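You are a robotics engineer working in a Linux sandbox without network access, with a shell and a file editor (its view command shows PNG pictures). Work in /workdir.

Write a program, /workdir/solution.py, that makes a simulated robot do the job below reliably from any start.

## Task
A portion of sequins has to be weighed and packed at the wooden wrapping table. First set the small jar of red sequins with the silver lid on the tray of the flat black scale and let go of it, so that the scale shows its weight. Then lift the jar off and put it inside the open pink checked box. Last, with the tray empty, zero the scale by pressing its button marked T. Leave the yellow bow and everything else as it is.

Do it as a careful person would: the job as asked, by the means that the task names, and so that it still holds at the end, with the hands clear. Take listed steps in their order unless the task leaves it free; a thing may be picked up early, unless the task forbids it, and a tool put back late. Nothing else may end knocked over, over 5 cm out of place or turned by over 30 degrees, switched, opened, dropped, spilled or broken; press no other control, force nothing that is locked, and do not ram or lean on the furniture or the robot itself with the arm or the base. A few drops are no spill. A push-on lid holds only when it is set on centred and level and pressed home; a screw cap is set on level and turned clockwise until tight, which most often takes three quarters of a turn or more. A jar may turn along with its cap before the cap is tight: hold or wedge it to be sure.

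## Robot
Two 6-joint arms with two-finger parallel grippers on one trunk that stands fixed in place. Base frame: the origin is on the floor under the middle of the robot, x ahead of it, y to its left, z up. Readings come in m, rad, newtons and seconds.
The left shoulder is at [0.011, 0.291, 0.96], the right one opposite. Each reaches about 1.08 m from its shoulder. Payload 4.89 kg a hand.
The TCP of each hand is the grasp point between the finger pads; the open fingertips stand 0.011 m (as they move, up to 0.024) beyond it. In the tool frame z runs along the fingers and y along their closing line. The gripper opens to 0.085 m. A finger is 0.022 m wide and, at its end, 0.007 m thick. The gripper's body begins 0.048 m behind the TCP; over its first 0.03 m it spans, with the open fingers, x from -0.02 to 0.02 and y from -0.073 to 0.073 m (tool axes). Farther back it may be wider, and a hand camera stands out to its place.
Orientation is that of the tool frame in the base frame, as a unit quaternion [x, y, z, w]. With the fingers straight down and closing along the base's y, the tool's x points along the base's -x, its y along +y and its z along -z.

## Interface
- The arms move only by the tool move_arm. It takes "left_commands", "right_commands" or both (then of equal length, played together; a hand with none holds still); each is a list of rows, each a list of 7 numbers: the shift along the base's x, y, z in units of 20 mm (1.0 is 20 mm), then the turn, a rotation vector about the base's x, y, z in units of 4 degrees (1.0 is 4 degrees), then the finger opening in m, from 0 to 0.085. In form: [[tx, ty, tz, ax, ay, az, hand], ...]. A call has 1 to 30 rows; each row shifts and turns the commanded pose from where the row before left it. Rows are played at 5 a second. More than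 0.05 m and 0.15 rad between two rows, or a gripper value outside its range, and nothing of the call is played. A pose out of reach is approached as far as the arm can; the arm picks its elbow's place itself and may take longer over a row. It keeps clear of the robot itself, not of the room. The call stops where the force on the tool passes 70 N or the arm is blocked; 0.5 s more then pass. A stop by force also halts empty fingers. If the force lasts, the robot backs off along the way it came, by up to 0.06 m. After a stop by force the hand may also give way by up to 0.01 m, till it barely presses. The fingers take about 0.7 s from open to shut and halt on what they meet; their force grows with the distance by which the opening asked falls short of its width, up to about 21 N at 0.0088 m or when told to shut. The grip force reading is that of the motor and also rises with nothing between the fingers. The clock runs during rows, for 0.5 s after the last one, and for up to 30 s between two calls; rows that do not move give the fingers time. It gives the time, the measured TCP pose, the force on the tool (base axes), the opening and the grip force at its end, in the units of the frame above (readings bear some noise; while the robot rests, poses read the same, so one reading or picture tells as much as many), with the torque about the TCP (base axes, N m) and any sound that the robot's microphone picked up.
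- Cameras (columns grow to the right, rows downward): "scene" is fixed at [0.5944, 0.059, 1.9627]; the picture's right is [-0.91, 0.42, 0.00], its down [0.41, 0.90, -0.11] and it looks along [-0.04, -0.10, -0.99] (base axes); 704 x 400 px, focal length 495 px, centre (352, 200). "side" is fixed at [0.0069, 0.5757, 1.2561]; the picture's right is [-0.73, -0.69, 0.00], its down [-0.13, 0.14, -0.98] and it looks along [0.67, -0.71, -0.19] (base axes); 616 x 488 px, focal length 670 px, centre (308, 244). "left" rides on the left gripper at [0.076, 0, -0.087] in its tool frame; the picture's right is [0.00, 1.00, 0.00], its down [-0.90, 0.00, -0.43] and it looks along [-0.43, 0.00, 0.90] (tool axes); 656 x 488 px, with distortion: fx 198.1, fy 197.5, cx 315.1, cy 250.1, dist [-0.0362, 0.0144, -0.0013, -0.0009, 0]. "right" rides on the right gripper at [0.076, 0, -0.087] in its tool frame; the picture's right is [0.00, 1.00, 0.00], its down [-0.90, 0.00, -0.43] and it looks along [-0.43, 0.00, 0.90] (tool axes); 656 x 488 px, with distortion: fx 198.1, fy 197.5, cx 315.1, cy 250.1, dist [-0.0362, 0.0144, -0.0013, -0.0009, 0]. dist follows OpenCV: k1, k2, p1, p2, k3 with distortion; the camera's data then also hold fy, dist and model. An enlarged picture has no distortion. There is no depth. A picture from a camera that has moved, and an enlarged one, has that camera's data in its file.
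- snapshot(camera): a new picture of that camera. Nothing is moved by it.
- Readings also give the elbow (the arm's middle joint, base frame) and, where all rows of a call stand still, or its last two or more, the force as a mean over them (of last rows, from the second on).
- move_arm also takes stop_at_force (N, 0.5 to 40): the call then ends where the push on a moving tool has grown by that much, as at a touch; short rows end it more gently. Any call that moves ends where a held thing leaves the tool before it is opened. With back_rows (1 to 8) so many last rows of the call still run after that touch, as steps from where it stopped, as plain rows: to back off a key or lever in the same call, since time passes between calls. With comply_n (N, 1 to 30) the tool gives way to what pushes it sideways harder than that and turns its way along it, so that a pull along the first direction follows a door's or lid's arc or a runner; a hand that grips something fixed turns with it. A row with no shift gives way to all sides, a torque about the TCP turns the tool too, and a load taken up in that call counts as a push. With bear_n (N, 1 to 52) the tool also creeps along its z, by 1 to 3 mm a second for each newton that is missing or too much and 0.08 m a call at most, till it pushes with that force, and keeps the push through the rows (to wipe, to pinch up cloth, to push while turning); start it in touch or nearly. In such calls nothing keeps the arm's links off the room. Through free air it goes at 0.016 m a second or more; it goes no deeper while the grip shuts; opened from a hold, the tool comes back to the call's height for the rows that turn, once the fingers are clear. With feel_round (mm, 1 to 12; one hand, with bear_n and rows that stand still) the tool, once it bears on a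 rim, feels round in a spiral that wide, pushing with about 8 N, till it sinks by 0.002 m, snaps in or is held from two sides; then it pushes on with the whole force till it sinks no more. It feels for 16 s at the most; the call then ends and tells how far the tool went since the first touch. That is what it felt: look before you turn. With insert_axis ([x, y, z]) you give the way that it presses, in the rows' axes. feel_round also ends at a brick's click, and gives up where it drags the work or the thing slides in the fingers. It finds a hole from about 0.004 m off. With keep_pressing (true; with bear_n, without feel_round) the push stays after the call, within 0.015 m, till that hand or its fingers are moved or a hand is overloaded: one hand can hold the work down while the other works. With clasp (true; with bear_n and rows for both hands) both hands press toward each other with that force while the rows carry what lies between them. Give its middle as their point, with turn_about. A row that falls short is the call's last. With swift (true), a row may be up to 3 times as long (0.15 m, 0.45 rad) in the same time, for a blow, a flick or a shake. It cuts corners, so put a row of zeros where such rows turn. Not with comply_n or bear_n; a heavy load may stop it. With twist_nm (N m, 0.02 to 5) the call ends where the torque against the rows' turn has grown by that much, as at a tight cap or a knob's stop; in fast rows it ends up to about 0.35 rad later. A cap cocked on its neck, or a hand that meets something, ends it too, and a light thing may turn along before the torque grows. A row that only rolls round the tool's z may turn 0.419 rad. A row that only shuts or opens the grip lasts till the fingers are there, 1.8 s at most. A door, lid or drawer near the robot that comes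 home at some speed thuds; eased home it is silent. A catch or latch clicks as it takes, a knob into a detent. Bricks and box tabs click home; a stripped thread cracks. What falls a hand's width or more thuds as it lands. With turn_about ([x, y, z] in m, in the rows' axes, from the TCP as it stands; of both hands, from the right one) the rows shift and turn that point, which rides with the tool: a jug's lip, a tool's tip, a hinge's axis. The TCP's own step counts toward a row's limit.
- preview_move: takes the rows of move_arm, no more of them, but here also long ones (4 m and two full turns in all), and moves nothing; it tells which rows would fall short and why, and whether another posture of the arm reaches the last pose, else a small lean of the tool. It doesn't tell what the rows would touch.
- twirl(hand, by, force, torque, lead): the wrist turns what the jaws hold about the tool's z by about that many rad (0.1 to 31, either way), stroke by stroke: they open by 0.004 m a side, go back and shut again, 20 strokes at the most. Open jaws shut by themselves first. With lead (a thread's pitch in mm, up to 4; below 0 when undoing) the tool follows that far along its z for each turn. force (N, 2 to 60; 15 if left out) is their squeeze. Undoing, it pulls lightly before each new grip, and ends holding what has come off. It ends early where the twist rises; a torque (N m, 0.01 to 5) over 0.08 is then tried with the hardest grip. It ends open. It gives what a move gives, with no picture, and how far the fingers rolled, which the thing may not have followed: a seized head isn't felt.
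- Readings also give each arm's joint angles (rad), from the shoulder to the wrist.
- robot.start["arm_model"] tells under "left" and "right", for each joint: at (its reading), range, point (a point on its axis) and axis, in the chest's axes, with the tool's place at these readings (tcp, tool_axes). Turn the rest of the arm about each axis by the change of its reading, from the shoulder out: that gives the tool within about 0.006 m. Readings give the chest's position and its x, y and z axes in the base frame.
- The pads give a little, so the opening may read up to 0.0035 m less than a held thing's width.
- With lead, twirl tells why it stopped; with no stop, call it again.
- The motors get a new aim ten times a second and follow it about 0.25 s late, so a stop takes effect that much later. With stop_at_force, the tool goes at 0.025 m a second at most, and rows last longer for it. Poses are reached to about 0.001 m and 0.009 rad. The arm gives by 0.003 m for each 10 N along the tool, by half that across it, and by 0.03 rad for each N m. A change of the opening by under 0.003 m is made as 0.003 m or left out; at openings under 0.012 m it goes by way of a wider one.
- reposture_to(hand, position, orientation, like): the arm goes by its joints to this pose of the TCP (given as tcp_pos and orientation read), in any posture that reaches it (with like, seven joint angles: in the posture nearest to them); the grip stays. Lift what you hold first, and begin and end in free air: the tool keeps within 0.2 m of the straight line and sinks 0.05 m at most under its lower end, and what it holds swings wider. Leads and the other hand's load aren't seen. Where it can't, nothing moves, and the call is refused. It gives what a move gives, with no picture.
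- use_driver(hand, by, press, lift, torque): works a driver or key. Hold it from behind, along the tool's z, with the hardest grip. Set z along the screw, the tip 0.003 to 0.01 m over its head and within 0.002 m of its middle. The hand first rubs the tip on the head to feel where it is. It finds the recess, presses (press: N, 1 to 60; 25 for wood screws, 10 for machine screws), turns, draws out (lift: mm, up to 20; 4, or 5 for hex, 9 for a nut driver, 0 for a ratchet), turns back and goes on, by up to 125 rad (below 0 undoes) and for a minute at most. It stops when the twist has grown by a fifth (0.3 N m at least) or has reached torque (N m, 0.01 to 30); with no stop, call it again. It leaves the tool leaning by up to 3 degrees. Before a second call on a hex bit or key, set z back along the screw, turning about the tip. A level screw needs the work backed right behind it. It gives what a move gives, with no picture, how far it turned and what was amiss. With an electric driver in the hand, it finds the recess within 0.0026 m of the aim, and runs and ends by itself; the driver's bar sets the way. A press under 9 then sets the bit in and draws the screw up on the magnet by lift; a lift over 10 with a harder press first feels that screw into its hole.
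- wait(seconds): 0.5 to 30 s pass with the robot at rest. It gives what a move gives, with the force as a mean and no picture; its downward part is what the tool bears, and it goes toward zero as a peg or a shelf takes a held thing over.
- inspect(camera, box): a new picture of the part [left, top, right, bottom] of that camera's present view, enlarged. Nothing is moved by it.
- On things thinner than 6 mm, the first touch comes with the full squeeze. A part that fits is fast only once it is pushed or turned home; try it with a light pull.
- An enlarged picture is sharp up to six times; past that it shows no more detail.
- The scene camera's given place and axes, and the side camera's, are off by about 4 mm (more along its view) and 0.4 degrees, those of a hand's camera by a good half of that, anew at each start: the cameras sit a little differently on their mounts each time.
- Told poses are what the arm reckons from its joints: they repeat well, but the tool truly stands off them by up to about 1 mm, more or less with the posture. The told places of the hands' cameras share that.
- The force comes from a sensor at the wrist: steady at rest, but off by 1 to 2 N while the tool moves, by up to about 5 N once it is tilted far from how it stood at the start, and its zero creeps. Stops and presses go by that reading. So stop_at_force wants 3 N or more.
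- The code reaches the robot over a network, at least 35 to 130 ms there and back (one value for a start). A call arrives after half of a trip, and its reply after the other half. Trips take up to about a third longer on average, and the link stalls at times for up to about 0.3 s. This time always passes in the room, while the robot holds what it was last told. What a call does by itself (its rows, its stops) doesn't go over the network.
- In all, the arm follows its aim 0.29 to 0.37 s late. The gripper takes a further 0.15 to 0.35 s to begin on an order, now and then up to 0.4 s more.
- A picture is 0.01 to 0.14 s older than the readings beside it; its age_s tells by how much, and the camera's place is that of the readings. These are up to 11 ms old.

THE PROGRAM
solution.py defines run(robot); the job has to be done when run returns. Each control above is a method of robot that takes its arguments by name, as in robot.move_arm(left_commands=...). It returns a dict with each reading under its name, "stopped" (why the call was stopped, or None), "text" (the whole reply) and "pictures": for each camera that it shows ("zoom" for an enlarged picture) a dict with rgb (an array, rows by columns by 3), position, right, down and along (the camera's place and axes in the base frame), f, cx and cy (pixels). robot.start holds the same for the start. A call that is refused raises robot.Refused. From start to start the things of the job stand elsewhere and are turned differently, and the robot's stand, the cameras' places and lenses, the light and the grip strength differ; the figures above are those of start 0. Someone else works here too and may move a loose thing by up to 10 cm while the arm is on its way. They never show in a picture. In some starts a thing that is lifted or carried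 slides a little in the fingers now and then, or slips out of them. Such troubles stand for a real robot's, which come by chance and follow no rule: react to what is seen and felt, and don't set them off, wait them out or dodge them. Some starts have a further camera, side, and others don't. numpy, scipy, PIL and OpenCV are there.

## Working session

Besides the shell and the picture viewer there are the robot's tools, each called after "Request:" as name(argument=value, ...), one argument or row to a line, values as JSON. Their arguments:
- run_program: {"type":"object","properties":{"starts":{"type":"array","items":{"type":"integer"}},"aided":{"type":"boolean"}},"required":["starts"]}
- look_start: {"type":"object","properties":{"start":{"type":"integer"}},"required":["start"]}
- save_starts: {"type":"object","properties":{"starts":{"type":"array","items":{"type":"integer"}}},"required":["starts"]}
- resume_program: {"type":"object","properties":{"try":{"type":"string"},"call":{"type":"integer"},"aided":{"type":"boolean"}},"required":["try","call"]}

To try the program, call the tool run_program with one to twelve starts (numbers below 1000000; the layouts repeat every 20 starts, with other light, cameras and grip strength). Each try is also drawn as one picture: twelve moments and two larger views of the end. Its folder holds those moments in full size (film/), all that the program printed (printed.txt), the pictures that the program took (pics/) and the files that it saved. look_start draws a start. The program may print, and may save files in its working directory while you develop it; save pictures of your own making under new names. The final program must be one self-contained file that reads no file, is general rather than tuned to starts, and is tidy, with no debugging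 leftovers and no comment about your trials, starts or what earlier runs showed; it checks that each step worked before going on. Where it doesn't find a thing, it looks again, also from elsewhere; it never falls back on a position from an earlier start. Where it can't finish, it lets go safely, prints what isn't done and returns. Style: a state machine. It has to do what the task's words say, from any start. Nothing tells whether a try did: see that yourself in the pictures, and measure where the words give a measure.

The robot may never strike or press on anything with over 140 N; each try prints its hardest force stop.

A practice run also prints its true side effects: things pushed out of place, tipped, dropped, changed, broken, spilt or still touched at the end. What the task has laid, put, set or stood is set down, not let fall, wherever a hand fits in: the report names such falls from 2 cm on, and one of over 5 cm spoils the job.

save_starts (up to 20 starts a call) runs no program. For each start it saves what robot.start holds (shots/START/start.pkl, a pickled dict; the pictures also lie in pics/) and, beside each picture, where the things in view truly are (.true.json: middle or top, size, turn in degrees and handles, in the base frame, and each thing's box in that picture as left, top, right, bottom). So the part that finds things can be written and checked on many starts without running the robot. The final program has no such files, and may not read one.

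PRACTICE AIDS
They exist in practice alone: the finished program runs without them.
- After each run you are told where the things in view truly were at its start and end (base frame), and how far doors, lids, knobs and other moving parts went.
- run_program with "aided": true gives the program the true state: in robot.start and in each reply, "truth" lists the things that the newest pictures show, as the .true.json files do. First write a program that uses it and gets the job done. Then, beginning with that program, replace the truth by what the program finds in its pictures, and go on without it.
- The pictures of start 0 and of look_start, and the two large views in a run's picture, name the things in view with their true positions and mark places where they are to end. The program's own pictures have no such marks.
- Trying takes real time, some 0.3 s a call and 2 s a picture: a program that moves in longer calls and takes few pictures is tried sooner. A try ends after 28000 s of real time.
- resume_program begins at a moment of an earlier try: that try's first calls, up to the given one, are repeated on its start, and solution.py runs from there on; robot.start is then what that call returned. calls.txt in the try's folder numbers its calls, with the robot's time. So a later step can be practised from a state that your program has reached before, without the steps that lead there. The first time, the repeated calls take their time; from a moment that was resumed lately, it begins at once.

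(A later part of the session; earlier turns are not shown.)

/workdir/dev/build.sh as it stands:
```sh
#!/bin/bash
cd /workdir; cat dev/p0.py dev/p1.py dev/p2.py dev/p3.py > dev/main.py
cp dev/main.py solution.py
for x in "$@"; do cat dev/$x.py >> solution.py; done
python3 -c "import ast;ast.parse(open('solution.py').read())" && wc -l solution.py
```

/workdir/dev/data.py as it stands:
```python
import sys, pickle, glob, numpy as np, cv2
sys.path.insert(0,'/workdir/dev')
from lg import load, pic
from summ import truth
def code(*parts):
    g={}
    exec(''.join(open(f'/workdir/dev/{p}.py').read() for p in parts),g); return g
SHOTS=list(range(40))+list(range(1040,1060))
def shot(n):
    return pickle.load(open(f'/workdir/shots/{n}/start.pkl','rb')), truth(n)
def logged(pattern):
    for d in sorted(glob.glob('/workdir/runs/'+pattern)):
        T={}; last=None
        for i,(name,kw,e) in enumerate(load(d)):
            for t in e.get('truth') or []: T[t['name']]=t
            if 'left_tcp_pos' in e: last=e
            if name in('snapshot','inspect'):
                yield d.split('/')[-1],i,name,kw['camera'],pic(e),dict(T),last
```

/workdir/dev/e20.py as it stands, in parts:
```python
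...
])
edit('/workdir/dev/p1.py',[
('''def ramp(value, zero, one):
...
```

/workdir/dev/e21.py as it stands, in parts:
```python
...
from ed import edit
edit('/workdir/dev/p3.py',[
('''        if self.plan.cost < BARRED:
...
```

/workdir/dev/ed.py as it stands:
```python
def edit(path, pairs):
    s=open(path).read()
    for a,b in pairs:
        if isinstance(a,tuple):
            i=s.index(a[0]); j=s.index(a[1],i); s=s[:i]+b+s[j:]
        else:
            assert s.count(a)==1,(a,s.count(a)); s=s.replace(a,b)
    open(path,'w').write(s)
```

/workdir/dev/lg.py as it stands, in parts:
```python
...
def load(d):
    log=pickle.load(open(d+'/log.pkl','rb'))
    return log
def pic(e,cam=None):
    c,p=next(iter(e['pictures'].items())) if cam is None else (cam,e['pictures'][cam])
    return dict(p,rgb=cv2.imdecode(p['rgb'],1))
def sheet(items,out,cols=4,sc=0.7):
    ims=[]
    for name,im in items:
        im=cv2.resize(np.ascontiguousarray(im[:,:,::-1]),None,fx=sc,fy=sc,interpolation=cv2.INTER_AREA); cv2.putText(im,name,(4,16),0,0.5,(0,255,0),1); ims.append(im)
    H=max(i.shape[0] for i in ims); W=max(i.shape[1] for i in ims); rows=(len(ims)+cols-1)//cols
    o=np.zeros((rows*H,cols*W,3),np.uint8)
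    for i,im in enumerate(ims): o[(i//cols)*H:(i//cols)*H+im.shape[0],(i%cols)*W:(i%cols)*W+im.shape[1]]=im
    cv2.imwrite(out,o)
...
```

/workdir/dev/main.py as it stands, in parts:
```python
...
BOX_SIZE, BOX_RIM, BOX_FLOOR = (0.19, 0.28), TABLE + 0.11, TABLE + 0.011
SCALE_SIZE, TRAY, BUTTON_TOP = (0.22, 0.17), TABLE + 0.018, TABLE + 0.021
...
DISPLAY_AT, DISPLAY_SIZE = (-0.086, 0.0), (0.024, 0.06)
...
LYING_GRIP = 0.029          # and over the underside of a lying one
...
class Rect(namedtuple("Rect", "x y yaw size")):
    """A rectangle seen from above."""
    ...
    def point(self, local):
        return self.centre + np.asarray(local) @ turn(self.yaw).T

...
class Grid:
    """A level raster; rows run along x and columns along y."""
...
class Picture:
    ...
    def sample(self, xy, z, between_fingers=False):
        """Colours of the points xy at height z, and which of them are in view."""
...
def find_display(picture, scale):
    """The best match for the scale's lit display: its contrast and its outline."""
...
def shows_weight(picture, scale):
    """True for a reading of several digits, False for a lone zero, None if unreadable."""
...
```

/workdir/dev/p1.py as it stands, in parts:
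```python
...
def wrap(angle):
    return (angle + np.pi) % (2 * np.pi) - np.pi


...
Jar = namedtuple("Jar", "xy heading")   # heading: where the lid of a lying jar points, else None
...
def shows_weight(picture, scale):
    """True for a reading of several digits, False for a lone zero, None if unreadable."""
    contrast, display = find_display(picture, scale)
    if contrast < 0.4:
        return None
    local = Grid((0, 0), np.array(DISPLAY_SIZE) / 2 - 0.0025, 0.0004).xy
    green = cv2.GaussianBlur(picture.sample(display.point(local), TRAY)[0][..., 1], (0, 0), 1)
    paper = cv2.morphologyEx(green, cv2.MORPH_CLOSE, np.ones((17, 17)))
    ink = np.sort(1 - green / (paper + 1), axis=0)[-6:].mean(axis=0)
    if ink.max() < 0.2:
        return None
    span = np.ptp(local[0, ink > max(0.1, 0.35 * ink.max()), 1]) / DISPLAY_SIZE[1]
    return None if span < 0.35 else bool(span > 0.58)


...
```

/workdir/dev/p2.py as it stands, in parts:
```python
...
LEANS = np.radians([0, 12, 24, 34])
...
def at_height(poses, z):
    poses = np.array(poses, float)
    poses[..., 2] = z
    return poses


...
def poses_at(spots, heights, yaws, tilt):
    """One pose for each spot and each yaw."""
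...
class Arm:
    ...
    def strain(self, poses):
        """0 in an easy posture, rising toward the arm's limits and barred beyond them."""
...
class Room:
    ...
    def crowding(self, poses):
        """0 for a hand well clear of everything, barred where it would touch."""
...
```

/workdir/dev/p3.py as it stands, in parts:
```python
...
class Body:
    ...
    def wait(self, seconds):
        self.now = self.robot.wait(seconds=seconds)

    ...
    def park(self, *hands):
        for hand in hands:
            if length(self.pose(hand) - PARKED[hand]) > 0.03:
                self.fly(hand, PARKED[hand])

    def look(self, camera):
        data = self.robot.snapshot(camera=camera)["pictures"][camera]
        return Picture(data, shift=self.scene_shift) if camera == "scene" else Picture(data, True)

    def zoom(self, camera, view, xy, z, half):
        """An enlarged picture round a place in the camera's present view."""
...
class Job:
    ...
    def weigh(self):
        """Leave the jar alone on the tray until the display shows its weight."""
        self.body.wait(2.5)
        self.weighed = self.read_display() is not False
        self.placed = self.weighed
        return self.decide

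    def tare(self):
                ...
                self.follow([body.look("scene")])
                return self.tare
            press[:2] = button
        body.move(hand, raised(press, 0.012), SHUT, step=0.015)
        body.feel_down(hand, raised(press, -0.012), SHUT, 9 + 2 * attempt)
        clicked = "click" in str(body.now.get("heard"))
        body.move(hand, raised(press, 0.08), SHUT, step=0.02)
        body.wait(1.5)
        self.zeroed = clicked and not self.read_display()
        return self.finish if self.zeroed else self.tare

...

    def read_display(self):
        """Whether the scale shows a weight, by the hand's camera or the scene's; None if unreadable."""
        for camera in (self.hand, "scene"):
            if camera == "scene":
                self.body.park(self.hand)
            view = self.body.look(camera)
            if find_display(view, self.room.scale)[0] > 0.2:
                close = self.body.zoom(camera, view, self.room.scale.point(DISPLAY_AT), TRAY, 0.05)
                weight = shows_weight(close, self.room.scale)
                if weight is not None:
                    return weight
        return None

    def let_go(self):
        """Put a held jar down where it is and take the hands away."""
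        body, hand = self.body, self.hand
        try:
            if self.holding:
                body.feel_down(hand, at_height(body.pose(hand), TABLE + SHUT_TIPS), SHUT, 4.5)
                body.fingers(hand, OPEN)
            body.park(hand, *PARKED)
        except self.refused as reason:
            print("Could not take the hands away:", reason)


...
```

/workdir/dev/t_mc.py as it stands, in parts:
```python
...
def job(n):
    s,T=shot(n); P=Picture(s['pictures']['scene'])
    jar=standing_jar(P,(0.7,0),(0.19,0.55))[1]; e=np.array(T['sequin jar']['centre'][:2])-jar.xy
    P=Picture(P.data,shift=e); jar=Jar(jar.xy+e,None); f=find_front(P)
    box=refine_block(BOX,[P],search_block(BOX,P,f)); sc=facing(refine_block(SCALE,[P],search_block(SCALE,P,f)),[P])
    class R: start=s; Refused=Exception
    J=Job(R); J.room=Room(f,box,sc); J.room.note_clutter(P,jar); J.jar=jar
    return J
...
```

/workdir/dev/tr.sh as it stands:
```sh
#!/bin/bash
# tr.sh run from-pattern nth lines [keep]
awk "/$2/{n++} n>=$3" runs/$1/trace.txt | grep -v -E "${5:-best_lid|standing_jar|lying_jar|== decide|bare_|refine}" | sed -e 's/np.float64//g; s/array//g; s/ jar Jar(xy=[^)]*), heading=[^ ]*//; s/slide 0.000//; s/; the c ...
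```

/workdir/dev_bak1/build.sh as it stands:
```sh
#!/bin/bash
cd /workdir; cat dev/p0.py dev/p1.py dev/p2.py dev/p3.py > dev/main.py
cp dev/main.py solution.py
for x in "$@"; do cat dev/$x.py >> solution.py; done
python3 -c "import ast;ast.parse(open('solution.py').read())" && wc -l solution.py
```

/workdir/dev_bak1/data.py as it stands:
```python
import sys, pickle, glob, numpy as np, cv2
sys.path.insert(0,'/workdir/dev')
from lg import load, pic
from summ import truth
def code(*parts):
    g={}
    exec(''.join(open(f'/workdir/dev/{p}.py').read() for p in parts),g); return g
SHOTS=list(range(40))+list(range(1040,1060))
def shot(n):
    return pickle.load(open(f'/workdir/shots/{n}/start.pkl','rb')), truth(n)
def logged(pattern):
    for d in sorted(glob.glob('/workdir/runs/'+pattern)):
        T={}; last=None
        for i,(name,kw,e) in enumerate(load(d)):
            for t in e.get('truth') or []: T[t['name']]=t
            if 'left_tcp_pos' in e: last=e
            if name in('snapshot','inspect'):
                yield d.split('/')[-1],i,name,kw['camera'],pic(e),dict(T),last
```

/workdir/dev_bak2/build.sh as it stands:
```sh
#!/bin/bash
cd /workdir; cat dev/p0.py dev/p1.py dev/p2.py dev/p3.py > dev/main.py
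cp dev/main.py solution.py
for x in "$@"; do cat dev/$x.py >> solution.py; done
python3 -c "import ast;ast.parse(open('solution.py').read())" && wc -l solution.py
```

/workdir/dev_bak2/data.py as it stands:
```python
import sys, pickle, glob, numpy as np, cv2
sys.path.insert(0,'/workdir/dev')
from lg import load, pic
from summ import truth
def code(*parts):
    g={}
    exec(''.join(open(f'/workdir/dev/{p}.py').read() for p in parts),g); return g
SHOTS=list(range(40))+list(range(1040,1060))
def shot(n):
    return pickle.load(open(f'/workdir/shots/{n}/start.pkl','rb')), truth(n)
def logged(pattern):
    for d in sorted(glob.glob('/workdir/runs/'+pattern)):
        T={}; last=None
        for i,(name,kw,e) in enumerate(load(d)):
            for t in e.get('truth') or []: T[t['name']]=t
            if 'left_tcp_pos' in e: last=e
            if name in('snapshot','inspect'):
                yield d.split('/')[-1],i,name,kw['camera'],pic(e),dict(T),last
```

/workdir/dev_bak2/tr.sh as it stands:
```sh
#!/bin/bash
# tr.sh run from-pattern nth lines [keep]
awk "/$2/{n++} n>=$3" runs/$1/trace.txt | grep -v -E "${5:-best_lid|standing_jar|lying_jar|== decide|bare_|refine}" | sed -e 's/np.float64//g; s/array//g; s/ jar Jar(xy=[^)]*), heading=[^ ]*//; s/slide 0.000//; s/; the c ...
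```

Request:
run_program(
  starts=[21,23,25,27,29,30],
  aided=true,
)

```text
start 21: the program ran to its end; ended at 170 s after 120 calls; force stops 0; side effects: sequin jar x was dropped, not set down; sequin jar was let fall 15 cm into its place; picture: runs/010_start21/film.png
truly, at the start (base frame, m): sequin jar middle [0.585, -0.073, 0.912], turned 24.0 degrees; postal scale pan top [0.768, 0.17, 0.898], turned -90.0 degrees; bow box middle [0.655, -0.291, 0.935], turned 48.0 degrees; postal scale tare button middle [0.664, 0.115, 0.899], slid to -0.0 (shut 0.0, open 0.002); envelope middle [0.657, -0.293, 0.889], turned 47.0 degrees; envelope middle [0.657, -0.287, 0.885], turned 48.0 degrees
truly, at the end (base frame, m): sequin jar middle [0.72, -0.387, 0.906], turned -42.0 degrees; postal scale pan top [0.768, 0.17, 0.898], turned -90.0 degrees; bow box middle [0.655, -0.291, 0.935], turned 48.0 degrees; postal scale tare button middle [0.664, 0.115, 0.899], slid to -0.0 (shut 0.0, open 0.002); lid middle [0.63, 0.6, 0.979], turned 90.0 degrees; glue stick middle [0.61, 0.34, 0.928], turned 90.0 degrees; brush glass middle [0.65, 0.48, 0.926], turned 90.0 degrees; wooden plaque middle [0.58, -0.6, 0.889], turned 90.0 degrees; paste jar middle [0.63, 0.6, 0.931], turned 90.0 degrees; envelope middle [0.657, -0.293, 0.889], turned 47.0 degrees; envelope middle [0.657, -0.287, 0.885], turned 48.0 degrees
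truly, parts that move: postal scale tare button slides from 0 (shut) to 2 (open) mm: -0 at the start, -0 to 1.6 on the way, -0 at the end; rivets drawer slides from 0 (shut) to 105 (open) mm: 0 at the start, 0 to 0 on the way, 0 at the end; clips drawer slides from 0 (shut) to 105 (open) mm: 0 at the start, 0 to 0 on the way, 0 at the end; spare keys drawer slides from 0 (shut) to 105 (open) mm: 0 at the start, 0 to 0 on the way, 0 at the end; staples drawer slides from 0 (shut) to 105 (open) mm: 0 at the start, 0 to 0 on the way, 0 at the end; knobs drawer slides from 0 (shut) to 105 (open) mm: 0 at the start, 0 to 0 on the way, 0 at the end; pegs drawer slides from 0 (shut) to 105 (open) mm: 0 at the start, 0 to 0 on the way, 0 at the end; dowels drawer slides from 0 (shut) to 105 (open) mm: 0 at the start, 0 to 0 on the way, 0 at the end
Stopping: no hand can take the jar without touching something else
Not done: packing the jar
sur sea app app gra wit appL gra car set wit app gra car set wit wei app gra wit pee pee pee tar fin sea

start 23: the program ran to its end; ended at 260 s after 176 calls; force stops 0; side effects: none; picture: runs/010_start23/film.png
truly, at the start (base frame, m): sequin jar middle [0.66, 0.083, 0.912], turned -100.0 degrees; postal scale pan top [0.768, 0.22, 0.898], turned -90.0 degrees; bow box middle [0.702, -0.185, 0.935], turned 78.0 degrees; postal scale tare button middle [0.664, 0.165, 0.899], slid to -0.0 (shut 0.0, open 0.002); glue stick middle [0.61, 0.39, 0.928], turned 90.0 degrees
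truly, at the end (base frame, m): sequin jar middle [0.71, -0.16, 0.923], turned 30.0 degrees; postal scale pan top [0.768, 0.22, 0.898], turned -90.0 degrees; bow box middle [0.702, -0.185, 0.935], turned 78.0 degrees; postal scale tare button middle [0.664, 0.165, 0.899], slid to -0.0 (shut 0.0, open 0.002); glue stick middle [0.61, 0.39, 0.928], turned 90.0 degrees; wooden plaque middle [0.58, -0.55, 0.889], turned 90.0 degrees; lid middle [0.63, 0.65, 0.979], turned 90.0 degrees; brush glass middle [0.65, 0.53, 0.926], turned 90.0 degrees; paste jar middle [0.63, 0.65, 0.931], turned 90.0 degrees; paint bottle middle [0.404, -0.857, 1.249], turned 179.0 degrees; paint bottle middle [0.463, -0.852, 1.249], turned 179.0 degrees; paint bottle middle [0.304, -0.861, 1.249], turned 174.0 degrees; paint bottle middle [0.518, -0.861, 1.249], turned -173.0 degrees; paint bottle middle [0.252, -0.854, 1.249], turned 179.0 degrees
truly, parts that move: postal scale tare button slides from 0 (shut) to 2 (open) mm: -0 at the start, -0 to 1.6 on the way, -0 at the end; rivets drawer slides from 0 (shut) to 105 (open) mm: 0 at the start, 0 to 0 on the way, 0 at the end; spare keys drawer slides from 0 (shut) to 105 (open) mm: 0 at the start, 0 to 0 on the way, 0 at the end; clips drawer slides from 0 (shut) to 105 (open) mm: 0 at the start, 0 to 0 on the way, 0 at the end; staples drawer slides from 0 (shut) to 105 (open) mm: 0 at the start, 0 to 0 on the way, 0 at the end; screw eyes drawer slides from 0 (shut) to 105 (open) mm: 0 at the start, 0 to 0 on the way, 0 at the end; knobs drawer slides from 0 (shut) to 105 (open) mm: 0 at the start, 0 to 0 on the way, 0 at the end; pegs drawer slides from 0 (shut) to 105 (open) mm: 0 at the start, 0 to 0 on the way, 0 at the end
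Jar weighed and packed, scale zeroed.
sur sea app app gra wit appL gra car set wit app gra car set wit wei app gra wit appL gra car set wit appL gra car set wit app gra car car set wit tar fin

start 25: the program ran to its end; ended at 305 s after 224 calls; force stops 0; side effects: none; picture: runs/010_start25/film.png
truly, at the start (base frame, m): sequin jar middle [0.679, -0.046, 0.912], turned 83.0 degrees; postal scale pan top [0.768, 0.22, 0.898], turned -90.0 degrees; bow box middle [0.649, -0.278, 0.935], turned 59.0 degrees; postal scale tare button middle [0.664, 0.165, 0.899], slid to -0.0 (shut 0.0, open 0.002); glue stick middle [0.61, 0.39, 0.928], turned 90.0 degrees
truly, at the end (base frame, m): sequin jar middle [0.664, -0.259, 0.923], turned 169.0 degrees; postal scale pan top [0.768, 0.22, 0.898], turned -90.0 degrees; bow box middle [0.649, -0.278, 0.935], turned 59.0 degrees; postal scale tare button middle [0.664, 0.165, 0.899], slid to -0.0 (shut 0.0, open 0.002); glue stick middle [0.61, 0.39, 0.928], turned 90.0 degrees; wooden plaque middle [0.58, -0.55, 0.889], turned 90.0 degrees; lid middle [0.63, 0.65, 0.979], turned 90.0 degrees; brush glass middle [0.65, 0.53, 0.926], turned 90.0 degrees; paste jar middle [0.63, 0.65, 0.931], turned 90.0 degrees; paint bottle middle [0.404, -0.857, 1.249], turned 179.0 degrees; paint bottle middle [0.463, -0.852, 1.249], turned 179.0 degrees; envelope middle [0.652, -0.279, 0.889], turned 58.0 degrees; envelope middle [0.65, -0.274, 0.885], turned 60.0 degrees; paint bottle middle [0.304, -0.861, 1.249], turned 174.0 degrees; paint bottle middle [0.518, -0.861, 1.249], turned -173.0 degrees; paint bottle middle [0.252, -0.854, 1.249], turned 179.0 degrees
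truly, parts that move: postal scale tare button slides from 0 (shut) to 2 (open) mm: -0 at the start, -0 to 1.6 on the way, -0 at the end; spare keys drawer slides from 0 (shut) to 105 (open) mm: 0 at the start, 0 to 0 on the way, 0 at the end; staples drawer slides from 0 (shut) to 105 (open) mm: 0 at the start, 0 to 0 on the way, 0 at the end; hearts drawer slides from 0 (shut) to 105 (open) mm: -0 at the start, -0 to -0 on the way, -0 at the end; rivets drawer slides from 0 (shut) to 105 (open) mm: 0 at the start, 0 to 0 on the way, 0 at the end; clips drawer slides from 0 (shut) to 105 (open) mm: 0 at the start, 0 to 0 on the way, 0 at the end; pegs drawer slides from 0 (shut) to 105 (open) mm: 0 at the start, 0 to 0 on the way, 0 at the end; dowels drawer slides from 0 (shut) to 105 (open) mm: 0 at the start, 0 to 0 on the way, 0 at the end
Jar weighed and packed, scale zeroed.
sur sea app app gra wit appL gra car set car set wit app gra car car set wit wei app gra wit sea appL gra car set wit appL gra car set wit app gra car car* car* set wit app gra car set wit tar fin

start 27: the program ran to its end; ended at 441 s after 367 calls; force stops 0; side effects: none; picture: runs/010_start27/film.png
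truly, at the start (base frame, m): sequin jar middle [0.555, 0.289, 0.912], turned 31.0 degrees; postal scale pan top [0.768, 0.27, 0.898], turned -90.0 degrees; bow box middle [0.655, -0.079, 0.935], turned -99.0 degrees; postal scale tare button middle [0.664, 0.215, 0.899], slid to -0.0 (shut 0.0, open 0.002); glue stick middle [0.61, 0.44, 0.928], turned 90.0 degrees; lid middle [0.63, 0.7, 0.979], turned 90.0 degrees; brush glass middle [0.65, 0.58, 0.926], turned 90.0 degrees; paste jar middle [0.63, 0.7, 0.931], turned 90.0 degrees; art brush middle [0.79, 0.52, 0.885], turned 100.0 degrees; postal scale middle [0.75, 0.27, 0.889], turned -90.0 degrees
truly, at the end (base frame, m): sequin jar middle [0.776, 0.259, 0.93], turned -21.0 degrees; postal scale pan top [0.768, 0.27, 0.898], turned -90.0 degrees; bow box middle [0.655, -0.079, 0.935], turned -99.0 degrees; postal scale tare button middle [0.664, 0.215, 0.899], slid to -0.0 (shut 0.0, open 0.002); glue stick middle [0.61, 0.44, 0.928], turned 90.0 degrees; wooden plaque middle [0.58, -0.5, 0.889], turned 90.0 degrees
truly, parts that move: postal scale tare button slides from 0 (shut) to 2 (open) mm: -0 at the start, -0 to -0 on the way, -0 at the end; spare keys drawer slides from 0 (shut) to 105 (open) mm: 0 at the start, 0 to 0 on the way, 0 at the end; rivets drawer slides from 0 (shut) to 105 (open) mm: 0 at the start, 0 to 0 on the way, 0 at the end; staples drawer slides from 0 (shut) to 105 (open) mm: 0 at the start, 0 to 0 on the way, 0 at the end; pegs drawer slides from 0 (shut) to 105 (open) mm: 0 at the start, 0 to 0 on the way, 0 at the end; clips drawer slides from 0 (shut) to 105 (open) mm: 0 at the start, 0 to 0 on the way, 0 at the end; screw eyes drawer slides from 0 (shut) to 105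 (open) mm: 0 at the start, 0 to 0 on the way, 0 at the end; chains drawer slides from 0 (shut) to 105 (open) mm: -0 at the start, -0 to -0 on the way, -0 at the end
Stopping: too many attempts at 'grasp'
Not done: weighing the jar, packing the jar, zeroing the scale
sur sea app gra wit appL gra car set wit app gra car set wit wei app gra car set wit wei app gra car set wit wei app gra car set wit wei app gra car set wit wei app gra car set wit wei app gra car set wit wei app gra car set wit wei app gra car set wit wei app gra car set wit wei app gra car set wit wei app gra car set wit wei app gra car set wit wei app gra car set wit wei app gra car set wit wei app gra car set wit wei app gra car set wit wei app gra car set wit wei app

start 29: the program ran to its end; ended at 274 s after 175 calls; force stops 0; side effects: none; picture: runs/010_start29/film.png
truly, at the start (base frame, m): sequin jar middle [0.662, 0.006, 0.912], turned 105.0 degrees; postal scale pan top [0.768, 0.22, 0.898], turned -90.0 degrees; bow box middle [0.641, -0.164, 0.935], turned 96.0 degrees; postal scale tare button middle [0.664, 0.165, 0.899], slid to -0.0 (shut 0.0, open 0.002); glue stick middle [0.61, 0.39, 0.928], turned 90.0 degrees
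truly, at the end (base frame, m): sequin jar middle [0.643, -0.161, 0.923], turned 125.0 degrees; postal scale pan top [0.768, 0.22, 0.898], turned -90.0 degrees; bow box middle [0.641, -0.164, 0.935], turned 96.0 degrees; postal scale tare button middle [0.664, 0.165, 0.899], slid to -0.0 (shut 0.0, open 0.002); glue stick middle [0.61, 0.39, 0.928], turned 90.0 degrees; wooden plaque middle [0.58, -0.55, 0.889], turned 90.0 degrees; lid middle [0.63, 0.65, 0.979], turned 90.0 degrees; brush glass middle [0.65, 0.53, 0.926], turned 90.0 degrees; paste jar middle [0.63, 0.65, 0.931], turned 90.0 degrees; paint bottle middle [0.404, -0.857, 1.249], turned 179.0 degrees; paint bottle middle [0.463, -0.852, 1.249], turned 179.0 degrees; paint bottle middle [0.304, -0.861, 1.249], turned 174.0 degrees; paint bottle middle [0.518, -0.861, 1.249], turned -173.0 degrees; paint bottle middle [0.252, -0.854, 1.249], turned 179.0 degrees
truly, parts that move: postal scale tare button slides from 0 (shut) to 2 (open) mm: -0 at the start, -0 to 1.6 on the way, -0 at the end; spare keys drawer slides from 0 (shut) to 105 (open) mm: 0 at the start, 0 to 0 on the way, 0 at the end; staples drawer slides from 0 (shut) to 105 (open) mm: 0 at the start, 0 to 0 on the way, 0 at the end; bumpers drawer slides from 0 (shut) to 105 (open) mm: 0 at the start, 0 to 0 on the way, 0 at the end; springs drawer slides from 0 (shut) to 105 (open) mm: -0 at the start, -0 to -0 on the way, -0 at the end; bulbs drawer slides from 0 (shut) to 105 (open) mm: 0 at the start, 0 to 0 on the way, 0 at the end; cable ties drawer slides from 0 (shut) to 105 (open) mm: 0 at the start, 0 to 0 on the way, 0 at the end; anchors drawer slides from 0 (shut) to 105 (open) mm: -0 at the start, -0 to -0 on the way,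 -0 at the end
Jar weighed and packed, scale zeroed.
sur sea app gra wit appL gra car car set wit app gra car set wit wei app gra wit appL appL appL gra car set wit appL gra car set wit app gra car set wit tar fin

start 30: the program ran to its end; ended at 170 s after 120 calls; force stops 0; side effects: sequin jar x was dropped, not set down; sequin jar was let fall 13 cm into its place; picture: runs/010_start30/film.png
truly, at the start (base frame, m): sequin jar middle [0.593, 0.027, 0.912], turned 6.0 degrees; postal scale pan top [0.768, 0.22, 0.898], turned -90.0 degrees; bow box middle [0.626, -0.28, 0.935], turned 9.0 degrees; postal scale tare button middle [0.664, 0.165, 0.899], slid to -0.0 (shut 0.0, open 0.002)
truly, at the end (base frame, m): sequin jar middle [0.549, -0.213, 0.923], turned -157.0 degrees; postal scale pan top [0.768, 0.22, 0.898], turned -90.0 degrees; bow box middle [0.626, -0.28, 0.935], turned 9.0 degrees; postal scale tare button middle [0.664, 0.165, 0.899], slid to -0.0 (shut 0.0, open 0.002); glue stick middle [0.61, 0.39, 0.928], turned 90.0 degrees; wooden plaque middle [0.58, -0.55, 0.889], turned 90.0 degrees; lid middle [0.63, 0.65, 0.979], turned 90.0 degrees; brush glass middle [0.65, 0.53, 0.926], turned 90.0 degrees; paste jar middle [0.63, 0.65, 0.931], turned 90.0 degrees; envelope middle [0.627, -0.283, 0.889], turned 7.0 degrees; envelope middle [0.63, -0.278, 0.885], turned 9.0 degrees; paint bottle middle [0.518, -0.861, 1.249], turned -173.0 degrees
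truly, parts that move: postal scale tare button slides from 0 (shut) to 2 (open) mm: -0 at the start, -0 to 1.6 on the way, -0 at the end; spare keys drawer slides from 0 (shut) to 105 (open) mm: 0 at the start, 0 to 0 on the way, 0 at the end; rivets drawer slides from 0 (shut) to 105 (open) mm: 0 at the start, 0 to 0 on the way, 0 at the end; staples drawer slides from 0 (shut) to 105 (open) mm: 0 at the start, 0 to 0 on the way, 0 at the end; screw eyes drawer slides from 0 (shut) to 105 (open) mm: 0 at the start, 0 to 0 on the way, 0 at the end; clips drawer slides from 0 (shut) to 105 (open) mm: 0 at the start, 0 to 0 on the way, 0 at the end; fuses drawer slides from 0 (shut) to 105 (open) mm: 0 at the start, 0 to 0 on the way, 0 at the end; pegs drawer slides from 0 (shut) to 105 (open) mm: 0 at the start, 0 to 0 on the way, 0 at the end
Not done: packing the jar
sur sea app app gra wit appL gra car set wit app gra car set wit wei app gra wit pee pee pee tar fin
```

```bash
cd /workdir && cat dev/lg.py; dev/tr.sh 010_start27 "== weigh" 1 12; grep -n -E "shows_weight" runs/010_start27/trace.txt | head -3; ls runs/010_start27/pics | grep zoom | head
```

```text
import pickle, cv2, numpy as np, glob, os
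def load(d):
    log=pickle.load(open(d+'/log.pkl','rb'))
    return log
def pic(e,cam=None):
    c,p=next(iter(e['pictures'].items())) if cam is None else (cam,e['pictures'][cam])
    return dict(p,rgb=cv2.imdecode(p['rgb'],1))
def sheet(items,out,cols=4,sc=0.7):
    ims=[]
    for name,im in items:
        im=cv2.resize(np.ascontiguousarray(im[:,:,::-1]),None,fx=sc,fy=sc,interpolation=cv2.INTER_AREA); cv2.putText(im,name,(4,16),0,0.5,(0,255,0),1); ims.append(im)
    H=max(i.shape[0] for i in ims); W=max(i.shape[1] for i in ims); rows=(len(ims)+cols-1)//cols
    o=np.zeros((rows*H,cols*W,3),np.uint8)
    for i,im in enumerate(ims): o[(i//cols)*H:(i//cols)*H+im.shape[0],(i%cols)*W:(i%cols)*W+im.shape[1]]=im
    cv2.imwrite(out,o)
if __name__=='__main__':
    import sys
    items=[]
    for a in sys.argv[3:]:
        d,ix=a.split(':'); log=load(glob.glob('runs/'+d)[0])
        for i in ix.split(','):
            i=int(i)
            while not log[i][2]['pictures']: i+=1
            items.append((f'{d}#{i}',pic(log[i][2])['rgb']))
    sheet(items,'dev/m1.png',int(sys.argv[1]),float(sys.argv[2]))
== weigh  
   #71 wait t=110.9 l n=0 p=[0.7733, 0.2588, 1.0246] op=0.0853 F=[0.4, 0.2, 0.2] ([0.774, 0.259, 0.93], 0)  
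       shows_weight False
       route to [ 0.773  0.259  0.952 -1.222  0.   ] zmax 0.952 n=3 strain 0.0
== approach  Plan(cost=(0.0009129324529611572), hand='left', grip=([ 0.772,  0.261,  0.935, -1.222,  0.   ]), goal=([ 0.773,  0.259,  0.935, -1.222,  0.   ]))
   #74 t=112.2 l n=1 p=[0.7725, 0.2603, 1.0257] op=0.0853 F=[-0.1, -0.2, 0.2] ([0.774, 0.259, 0.93], 0)  
   #76 t=113.9 l n=2 p=[0.7715, 0.2608, 0.9852] op=0.0853 F=[0.4, 0.1, 0.8] ([0.774, 0.259, 0.93], 0)  
== grasp  
   #78 t=115.6 l n=1 p=[0.7744, 0.2597, 0.9845] op=0.0853 F=[0.4, -0.1, 0.2] ([0.774, 0.259, 0.93], 0)  
   #79 t=118.7 l n=12 p=[0.7733, 0.2601, 0.9352] op=0.0853 F=[-0.2, 0.2, 0.9] ([0.774, 0.259, 0.93], 0)  
   #81 t=121.5 l n=2 p=[0.7732, 0.26, 0.9356] op=0.0488 F=[0.2, 0.4, 0.9] ([0.774, 0.259, 0.93], 0)  
== carry  
105:       shows_weight False
130:       shows_weight False
155:       shows_weight False
089_zoom.json
089_zoom.png
109_zoom.json
109_zoom.png
128_zoom.json
128_zoom.png
147_zoom.json
147_zoom.png
166_zoom.json
166_zoom.png
```

```bash
cd /workdir && python3 dev/lg.py 2 0.8 010_start27:72,73 010_start29:60
```

```text
(no output)
```

View /workdir/dev/m1.png

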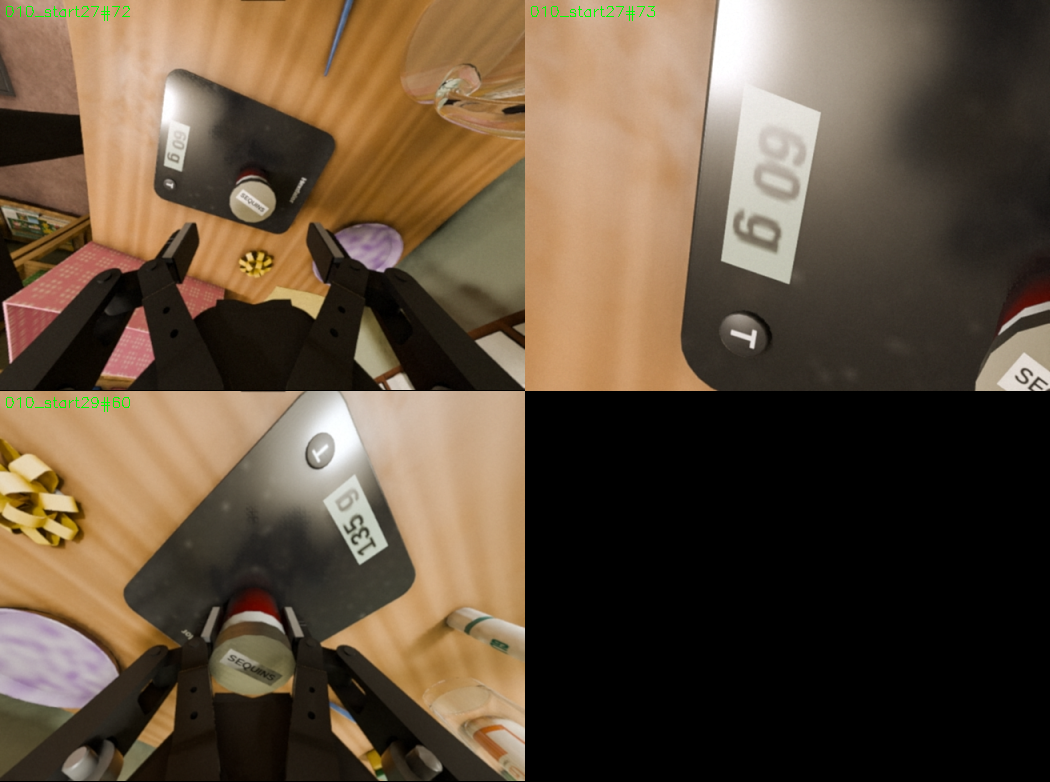

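```bash
cd /workdir && cat > dev/t10.py <<'EOF'
import sys; sys.path.insert(0,'/workdir/dev')
from data import *
import os
g=code('p0','p1'); globals().update(g)
out=[]
for d in sorted(glob.glob('/workdir/runs/0*')):
    if int(d.split('/')[-1][:3])<6 or not os.path.exists(d+'/log.pkl'): continue
    T={}; prev=None; k=0
    log=load(d)
    for i,(name,kw,e) in enumerate(log):
        for t in e.get('truth') or []: T[t['name']]=t
        if name in('snapshot','inspect') and 'postal scale tare button' in T:
            if name=='inspect' and any(n=='wait' for n,_,_ in log[i-4:i]) and k<5:
                k+=1
                b=T['postal scale tare button']['centre']
                sc=Rect(b[0]+0.086,b[1]+0.055,0,SCALE_SIZE)
                out.append((d.split('/')[-1],i,kw['camera'],pic(e),sc))
pickle.dump(out,open('/workdir/dev/disp.pkl','wb')); print(len(out))
EOF
python3 dev/t10.py
cat > dev/t11.py <<'EOF'
import sys; sys.path.insert(0,'/workdir/dev')
from data import *
from lg import sheet
g=code('p0','p1'); globals().update(g)
ims=[]
for run,i,cam,p,sc in pickle.load(open('/workdir/dev/disp.pkl','rb')):
    picture=Picture(p); contrast,display=find_display(picture,sc)
    local = Grid((0, 0), np.array(DISPLAY_SIZE) / 2 - 0.0025, 0.0004).xy
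    rgb=picture.sample(display.point(local), TRAY)[0]
    green = cv2.GaussianBlur(rgb[..., 1], (0, 0), 1)
    paper = cv2.morphologyEx(green, cv2.MORPH_CLOSE, np.ones((17, 17)))
    ink = np.sort(1 - green / (paper + 1), axis=0)[-6:].mean(axis=0)
    y=local[0, ink > max(0.1, 0.35 * ink.max()), 1]
    if len(y)==0: y=np.zeros(1)
    im=np.zeros((80,150,3),np.uint8); im[28:28+rgb.shape[0],:rgb.shape[1]]=rgb[::-1,::-1]
    cv2.putText(im,'%s %.2f %.2f'%(cam[0],contrast,ink.max()),(2,11),0,0.4,(0,255,0)); cv2.putText(im,'%.0f %.0f %s'%(y.min()*1e3,y.max()*1e3,shows_weight(picture,sc)),(2,24),0,0.4,(255,255,0))
    ims.append(('',im))
sheet(ims,'/workdir/dev/m1.png',9,1)
EOF
python3 dev/t11.py
```

```text
Traceback (most recent call last):
  File "/workdir/dev/t10.py", line 18, in <module>
    pickle.dump(out,open('/workdir/dev/disp.pkl','wb')); print(len(out))
    ~~~~~~~~~~~^^^^^^^^^^^^^^^^^^^^^^^^^^^^^^^^^^^^^^^^
_pickle.PicklingError: Can't pickle <class 'Rect'>: attribute lookup Rect on builtins failed
Traceback (most recent call last):
  File "/workdir/dev/t11.py", line 6, in <module>
    for run,i,cam,p,sc in pickle.load(open('/workdir/dev/disp.pkl','rb')):
                          ~~~~~~~~~~~^^^^^^^^^^^^^^^^^^^^^^^^^^^^^^^^^^^^
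EOFError: Ran out of input
```

View /workdir/dev/m1.png

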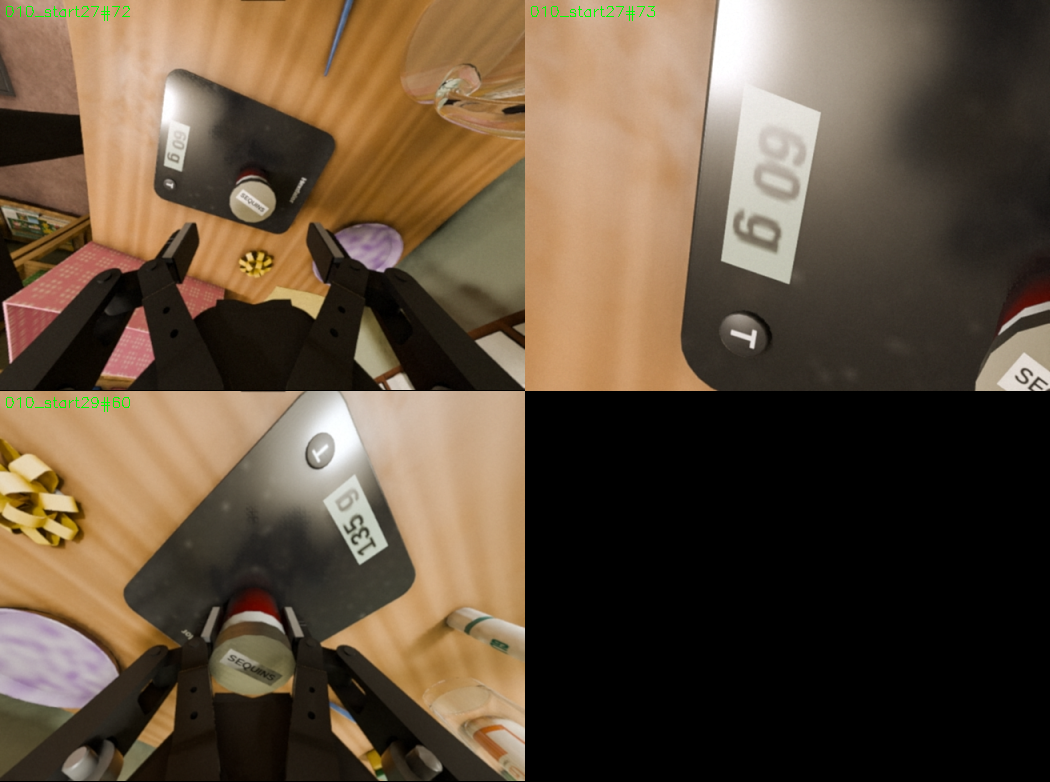

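```bash
cd /workdir && sed -i 's/pic(e),sc))/pic(e),tuple(sc)))/' dev/t10.py && sed -i 's/    picture=Picture(p);/    sc=Rect(*sc); picture=Picture(p);/' dev/t11.py && python3 dev/t10.py && python3 dev/t11.py
```

```text
81
```

View /workdir/dev/m1.png

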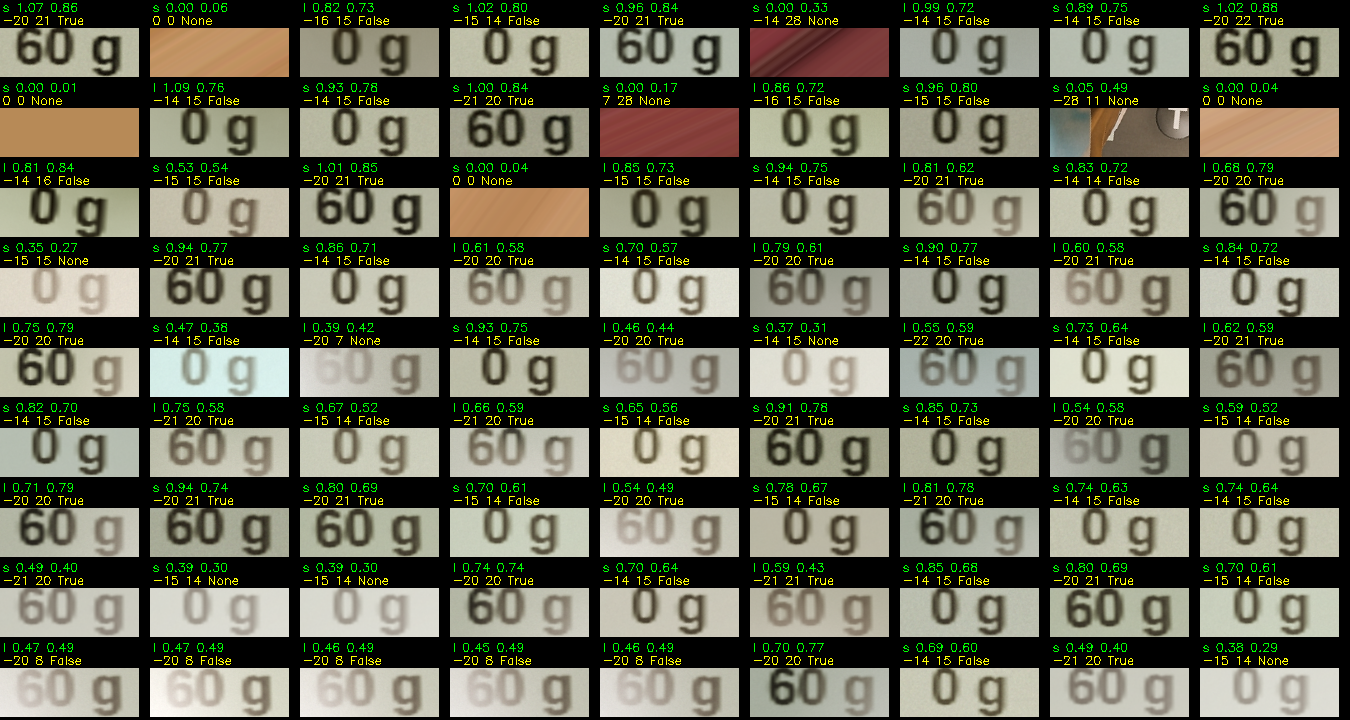

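```bash
cd /workdir && cat > dev/e23.py <<'EOF'
import sys; sys.path.insert(0,'/workdir/dev')
from ed import edit
edit('/workdir/dev/p1.py',[
('''    if contrast < 0.4:
        return None
''','''    if contrast < 0.25:
        return None
'''),
('''    span = np.ptp(local[0, ink > max(0.1, 0.35 * ink.max()), 1]) / DISPLAY_SIZE[1]
    return None if span < 0.35 else bool(span > 0.58)
''','''    reach = np.abs(local[0, ink > max(0.1, 0.35 * ink.max()), 1]).max()
    return None if reach < 0.011 else bool(reach > 0.018)
'''),
])
edit('/workdir/dev/p3.py',[
('''        """Leave the jar alone on the tray until the display shows its weight."""
        self.body.wait(2.5)
        self.weighed = self.read_display() is not False
        self.placed = self.weighed
''','''        """Leave the jar alone on the tray; set it down afresh if the display stays at zero."""
        self.body.wait(2.5)
        self.weighed = self.placed = self.display_agrees(True) or self.visits["weigh"] > 2
'''),
('''clicked and not self.read_display()''','''clicked and self.display_agrees(False)'''),
(('''    def read_display(self):''','''    def let_go(self):'''),
'''    def display_agrees(self, loaded):
        """False if the hand's camera or the scene's reads the display otherwise, and neither so."""
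        agrees = True
        for camera in (self.hand, "scene"):
            if camera == "scene":
                self.body.park(self.hand)
            view = self.body.look(camera)
            if find_display(view, self.room.scale)[0] > 0.2:
                close = self.body.zoom(camera, view, self.room.scale.point(DISPLAY_AT), TRAY, 0.05)
                weight = shows_weight(close, self.room.scale)
                if weight == loaded:
                    return True
                agrees &= weight is None
        return agrees

'''),
])
EOF
python3 dev/e23.py && python3 dev/t11.py && dev/tr.sh 010_start21 "TIP" 2 30 "best_lid|bare_|refine"; python3 - <<'EOF'
import sys; sys.path.insert(0,'/workdir/dev')
from t_mc import *
J=job(21); room=J.room; print(room.box)
J.weighed=True
for h in (48,228):
  J.jar=Jar(np.array([0.72,-0.387]),np.radians(h))
  arm=J.arms['right']
  for q in (0,2):
    for lean in LEANS:
        g=poses_at(J.jar.xy,BOX_FLOOR+LYING_GRIP,wrap(J.jar.heading+np.pi/2+q*np.pi/2+np.zeros(1)),lean)
        print(h,np.degrees(g[0,3:]),arm.strain(g),arm.strain(at_height(g,1.077)),room.crowding(g))
EOF
```

```text
   TIP at [ 0.689 -0.38   1.065 -2.774 -0.45 ]
   #89 t=129.9 r n=25 p=[0.6883, -0.3794, 1.0655] op=0.0488 F=[0.2, 1.2, -1.5] ([0.685, -0.381, 1.062], 50)  
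   #90 t=131.7 r n=2 p=[0.6884, -0.3794, 1.0654] op=0.085 F=[-0.2, 1.1, -0.8] ([0.72, -0.387, 0.906], 90) thud 
   #91 t=132.6 r n=1 p=[0.69, -0.3795, 1.0697] op=0.085 F=[0.2, 1.0, -1.2] ([0.72, -0.387, 0.906], 90)  
   #92 t=134.4 r n=5 p=[0.6893, -0.3793, 1.0701] op=0.085 F=[0.1, 0.1, 0.3] ([0.72, -0.387, 0.906], 90)  
   #94 t=138.7 r n=17 p=[0.6889, -0.3797, 1.0494] op=0.085 F=[-0.1, -0.2, -0.2] ([0.72, -0.387, 0.906], 90)  
== withdraw  
   #95 t=139.8 r n=2 p=[0.6889, -0.3797, 1.0493] op=0.085 F=[0.3, -0.2, -0.1] ([0.72, -0.387, 0.906], 90)  
   #96 t=140.8 r n=1 p=[0.6889, -0.3797, 1.0494] op=0.085 F=[0.0, 0.1, -0.1] ([0.72, -0.387, 0.906], 90)  
       standing_jar 0.30 [ 0.651 -0.331]
       lying_jar 0.77 [ 0.718 -0.39 ] 45
       lying_jar 0.00 [ 0.688 -0.453] 350
       lying_jar 0.00 [ 0.568 -0.271] 285
== decide  
== peer  
   #98 t=144.9 r n=9 p=[0.7193, -0.3896, 1.07] op=0.085 F=[-0.1, 0.3, -0.4] ([0.72, -0.387, 0.906], 90)  
       standing_jar 0.27 [ 0.659 -0.347]
       lying_jar 0.98 [ 0.719 -0.392] 50
== decide  
== peer  
   #100 t=146.9 r n=1 p=[0.7185, -0.3918, 1.0901] op=0.085 F=[0.0, -0.1, -0.4] ([0.72, -0.387, 0.906], 90)  
       standing_jar 0.29 [ 0.653 -0.354]
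       lying_jar 0.90 [ 0.714 -0.389] 50
== decide  
== peer  
   #102 t=148.8 r n=1 p=[0.7139, -0.3898, 1.1098] op=0.085 F=[0.1, 0.2, -0.4] ([0.72, -0.387, 0.906], 90)  
       standing_jar 0.24 [ 0.658 -0.345]
       lying_jar 0.85 [ 0.716 -0.39 ] 45
== decide  
== tare  
Rect(x=np.float64(0.6519999999999999), y=np.float64(-0.29000000000000004), yaw=np.float64(0.8413981633974483), size=(0.19, 0.28))
48 [138.   0.] [0.] [0.] [56.001]
48 [138.  12.] [0.] [0.] [55.994]
48 [138.  24.] [0.] [0.] [55.987]
48 [138.  34.] [0.] [0.] [55.982]
48 [-42.   0.] [0.] [0.] [56.001]
48 [-42.  12.] [0.] [0.] [57.85]
48 [-42.  24.] [0.] [0.] [58.423]
48 [-42.  34.] [0.] [0.] [56.795]
228 [-42.   0.] [0.] [0.] [56.001]
228 [-42.  12.] [0.] [0.] [57.85]
228 [-42.  24.] [0.] [0.] [58.423]
228 [-42.  34.] [0.] [0.] [56.795]
228 [138.   0.] [0.] [0.] [56.001]
228 [138.  12.] [0.] [0.] [55.994]
228 [138.  24.] [0.] [0.] [55.987]
228 [138.  34.] [0.] [0.] [55.982]
```

```bash
cd /workdir && dev/build.sh wrap && rm -f dev/patches.pkl && df -h /workdir | tail -1
```

```text
1289 solution.py
/dev/vda        252G  4.8G   77G   6% /
```

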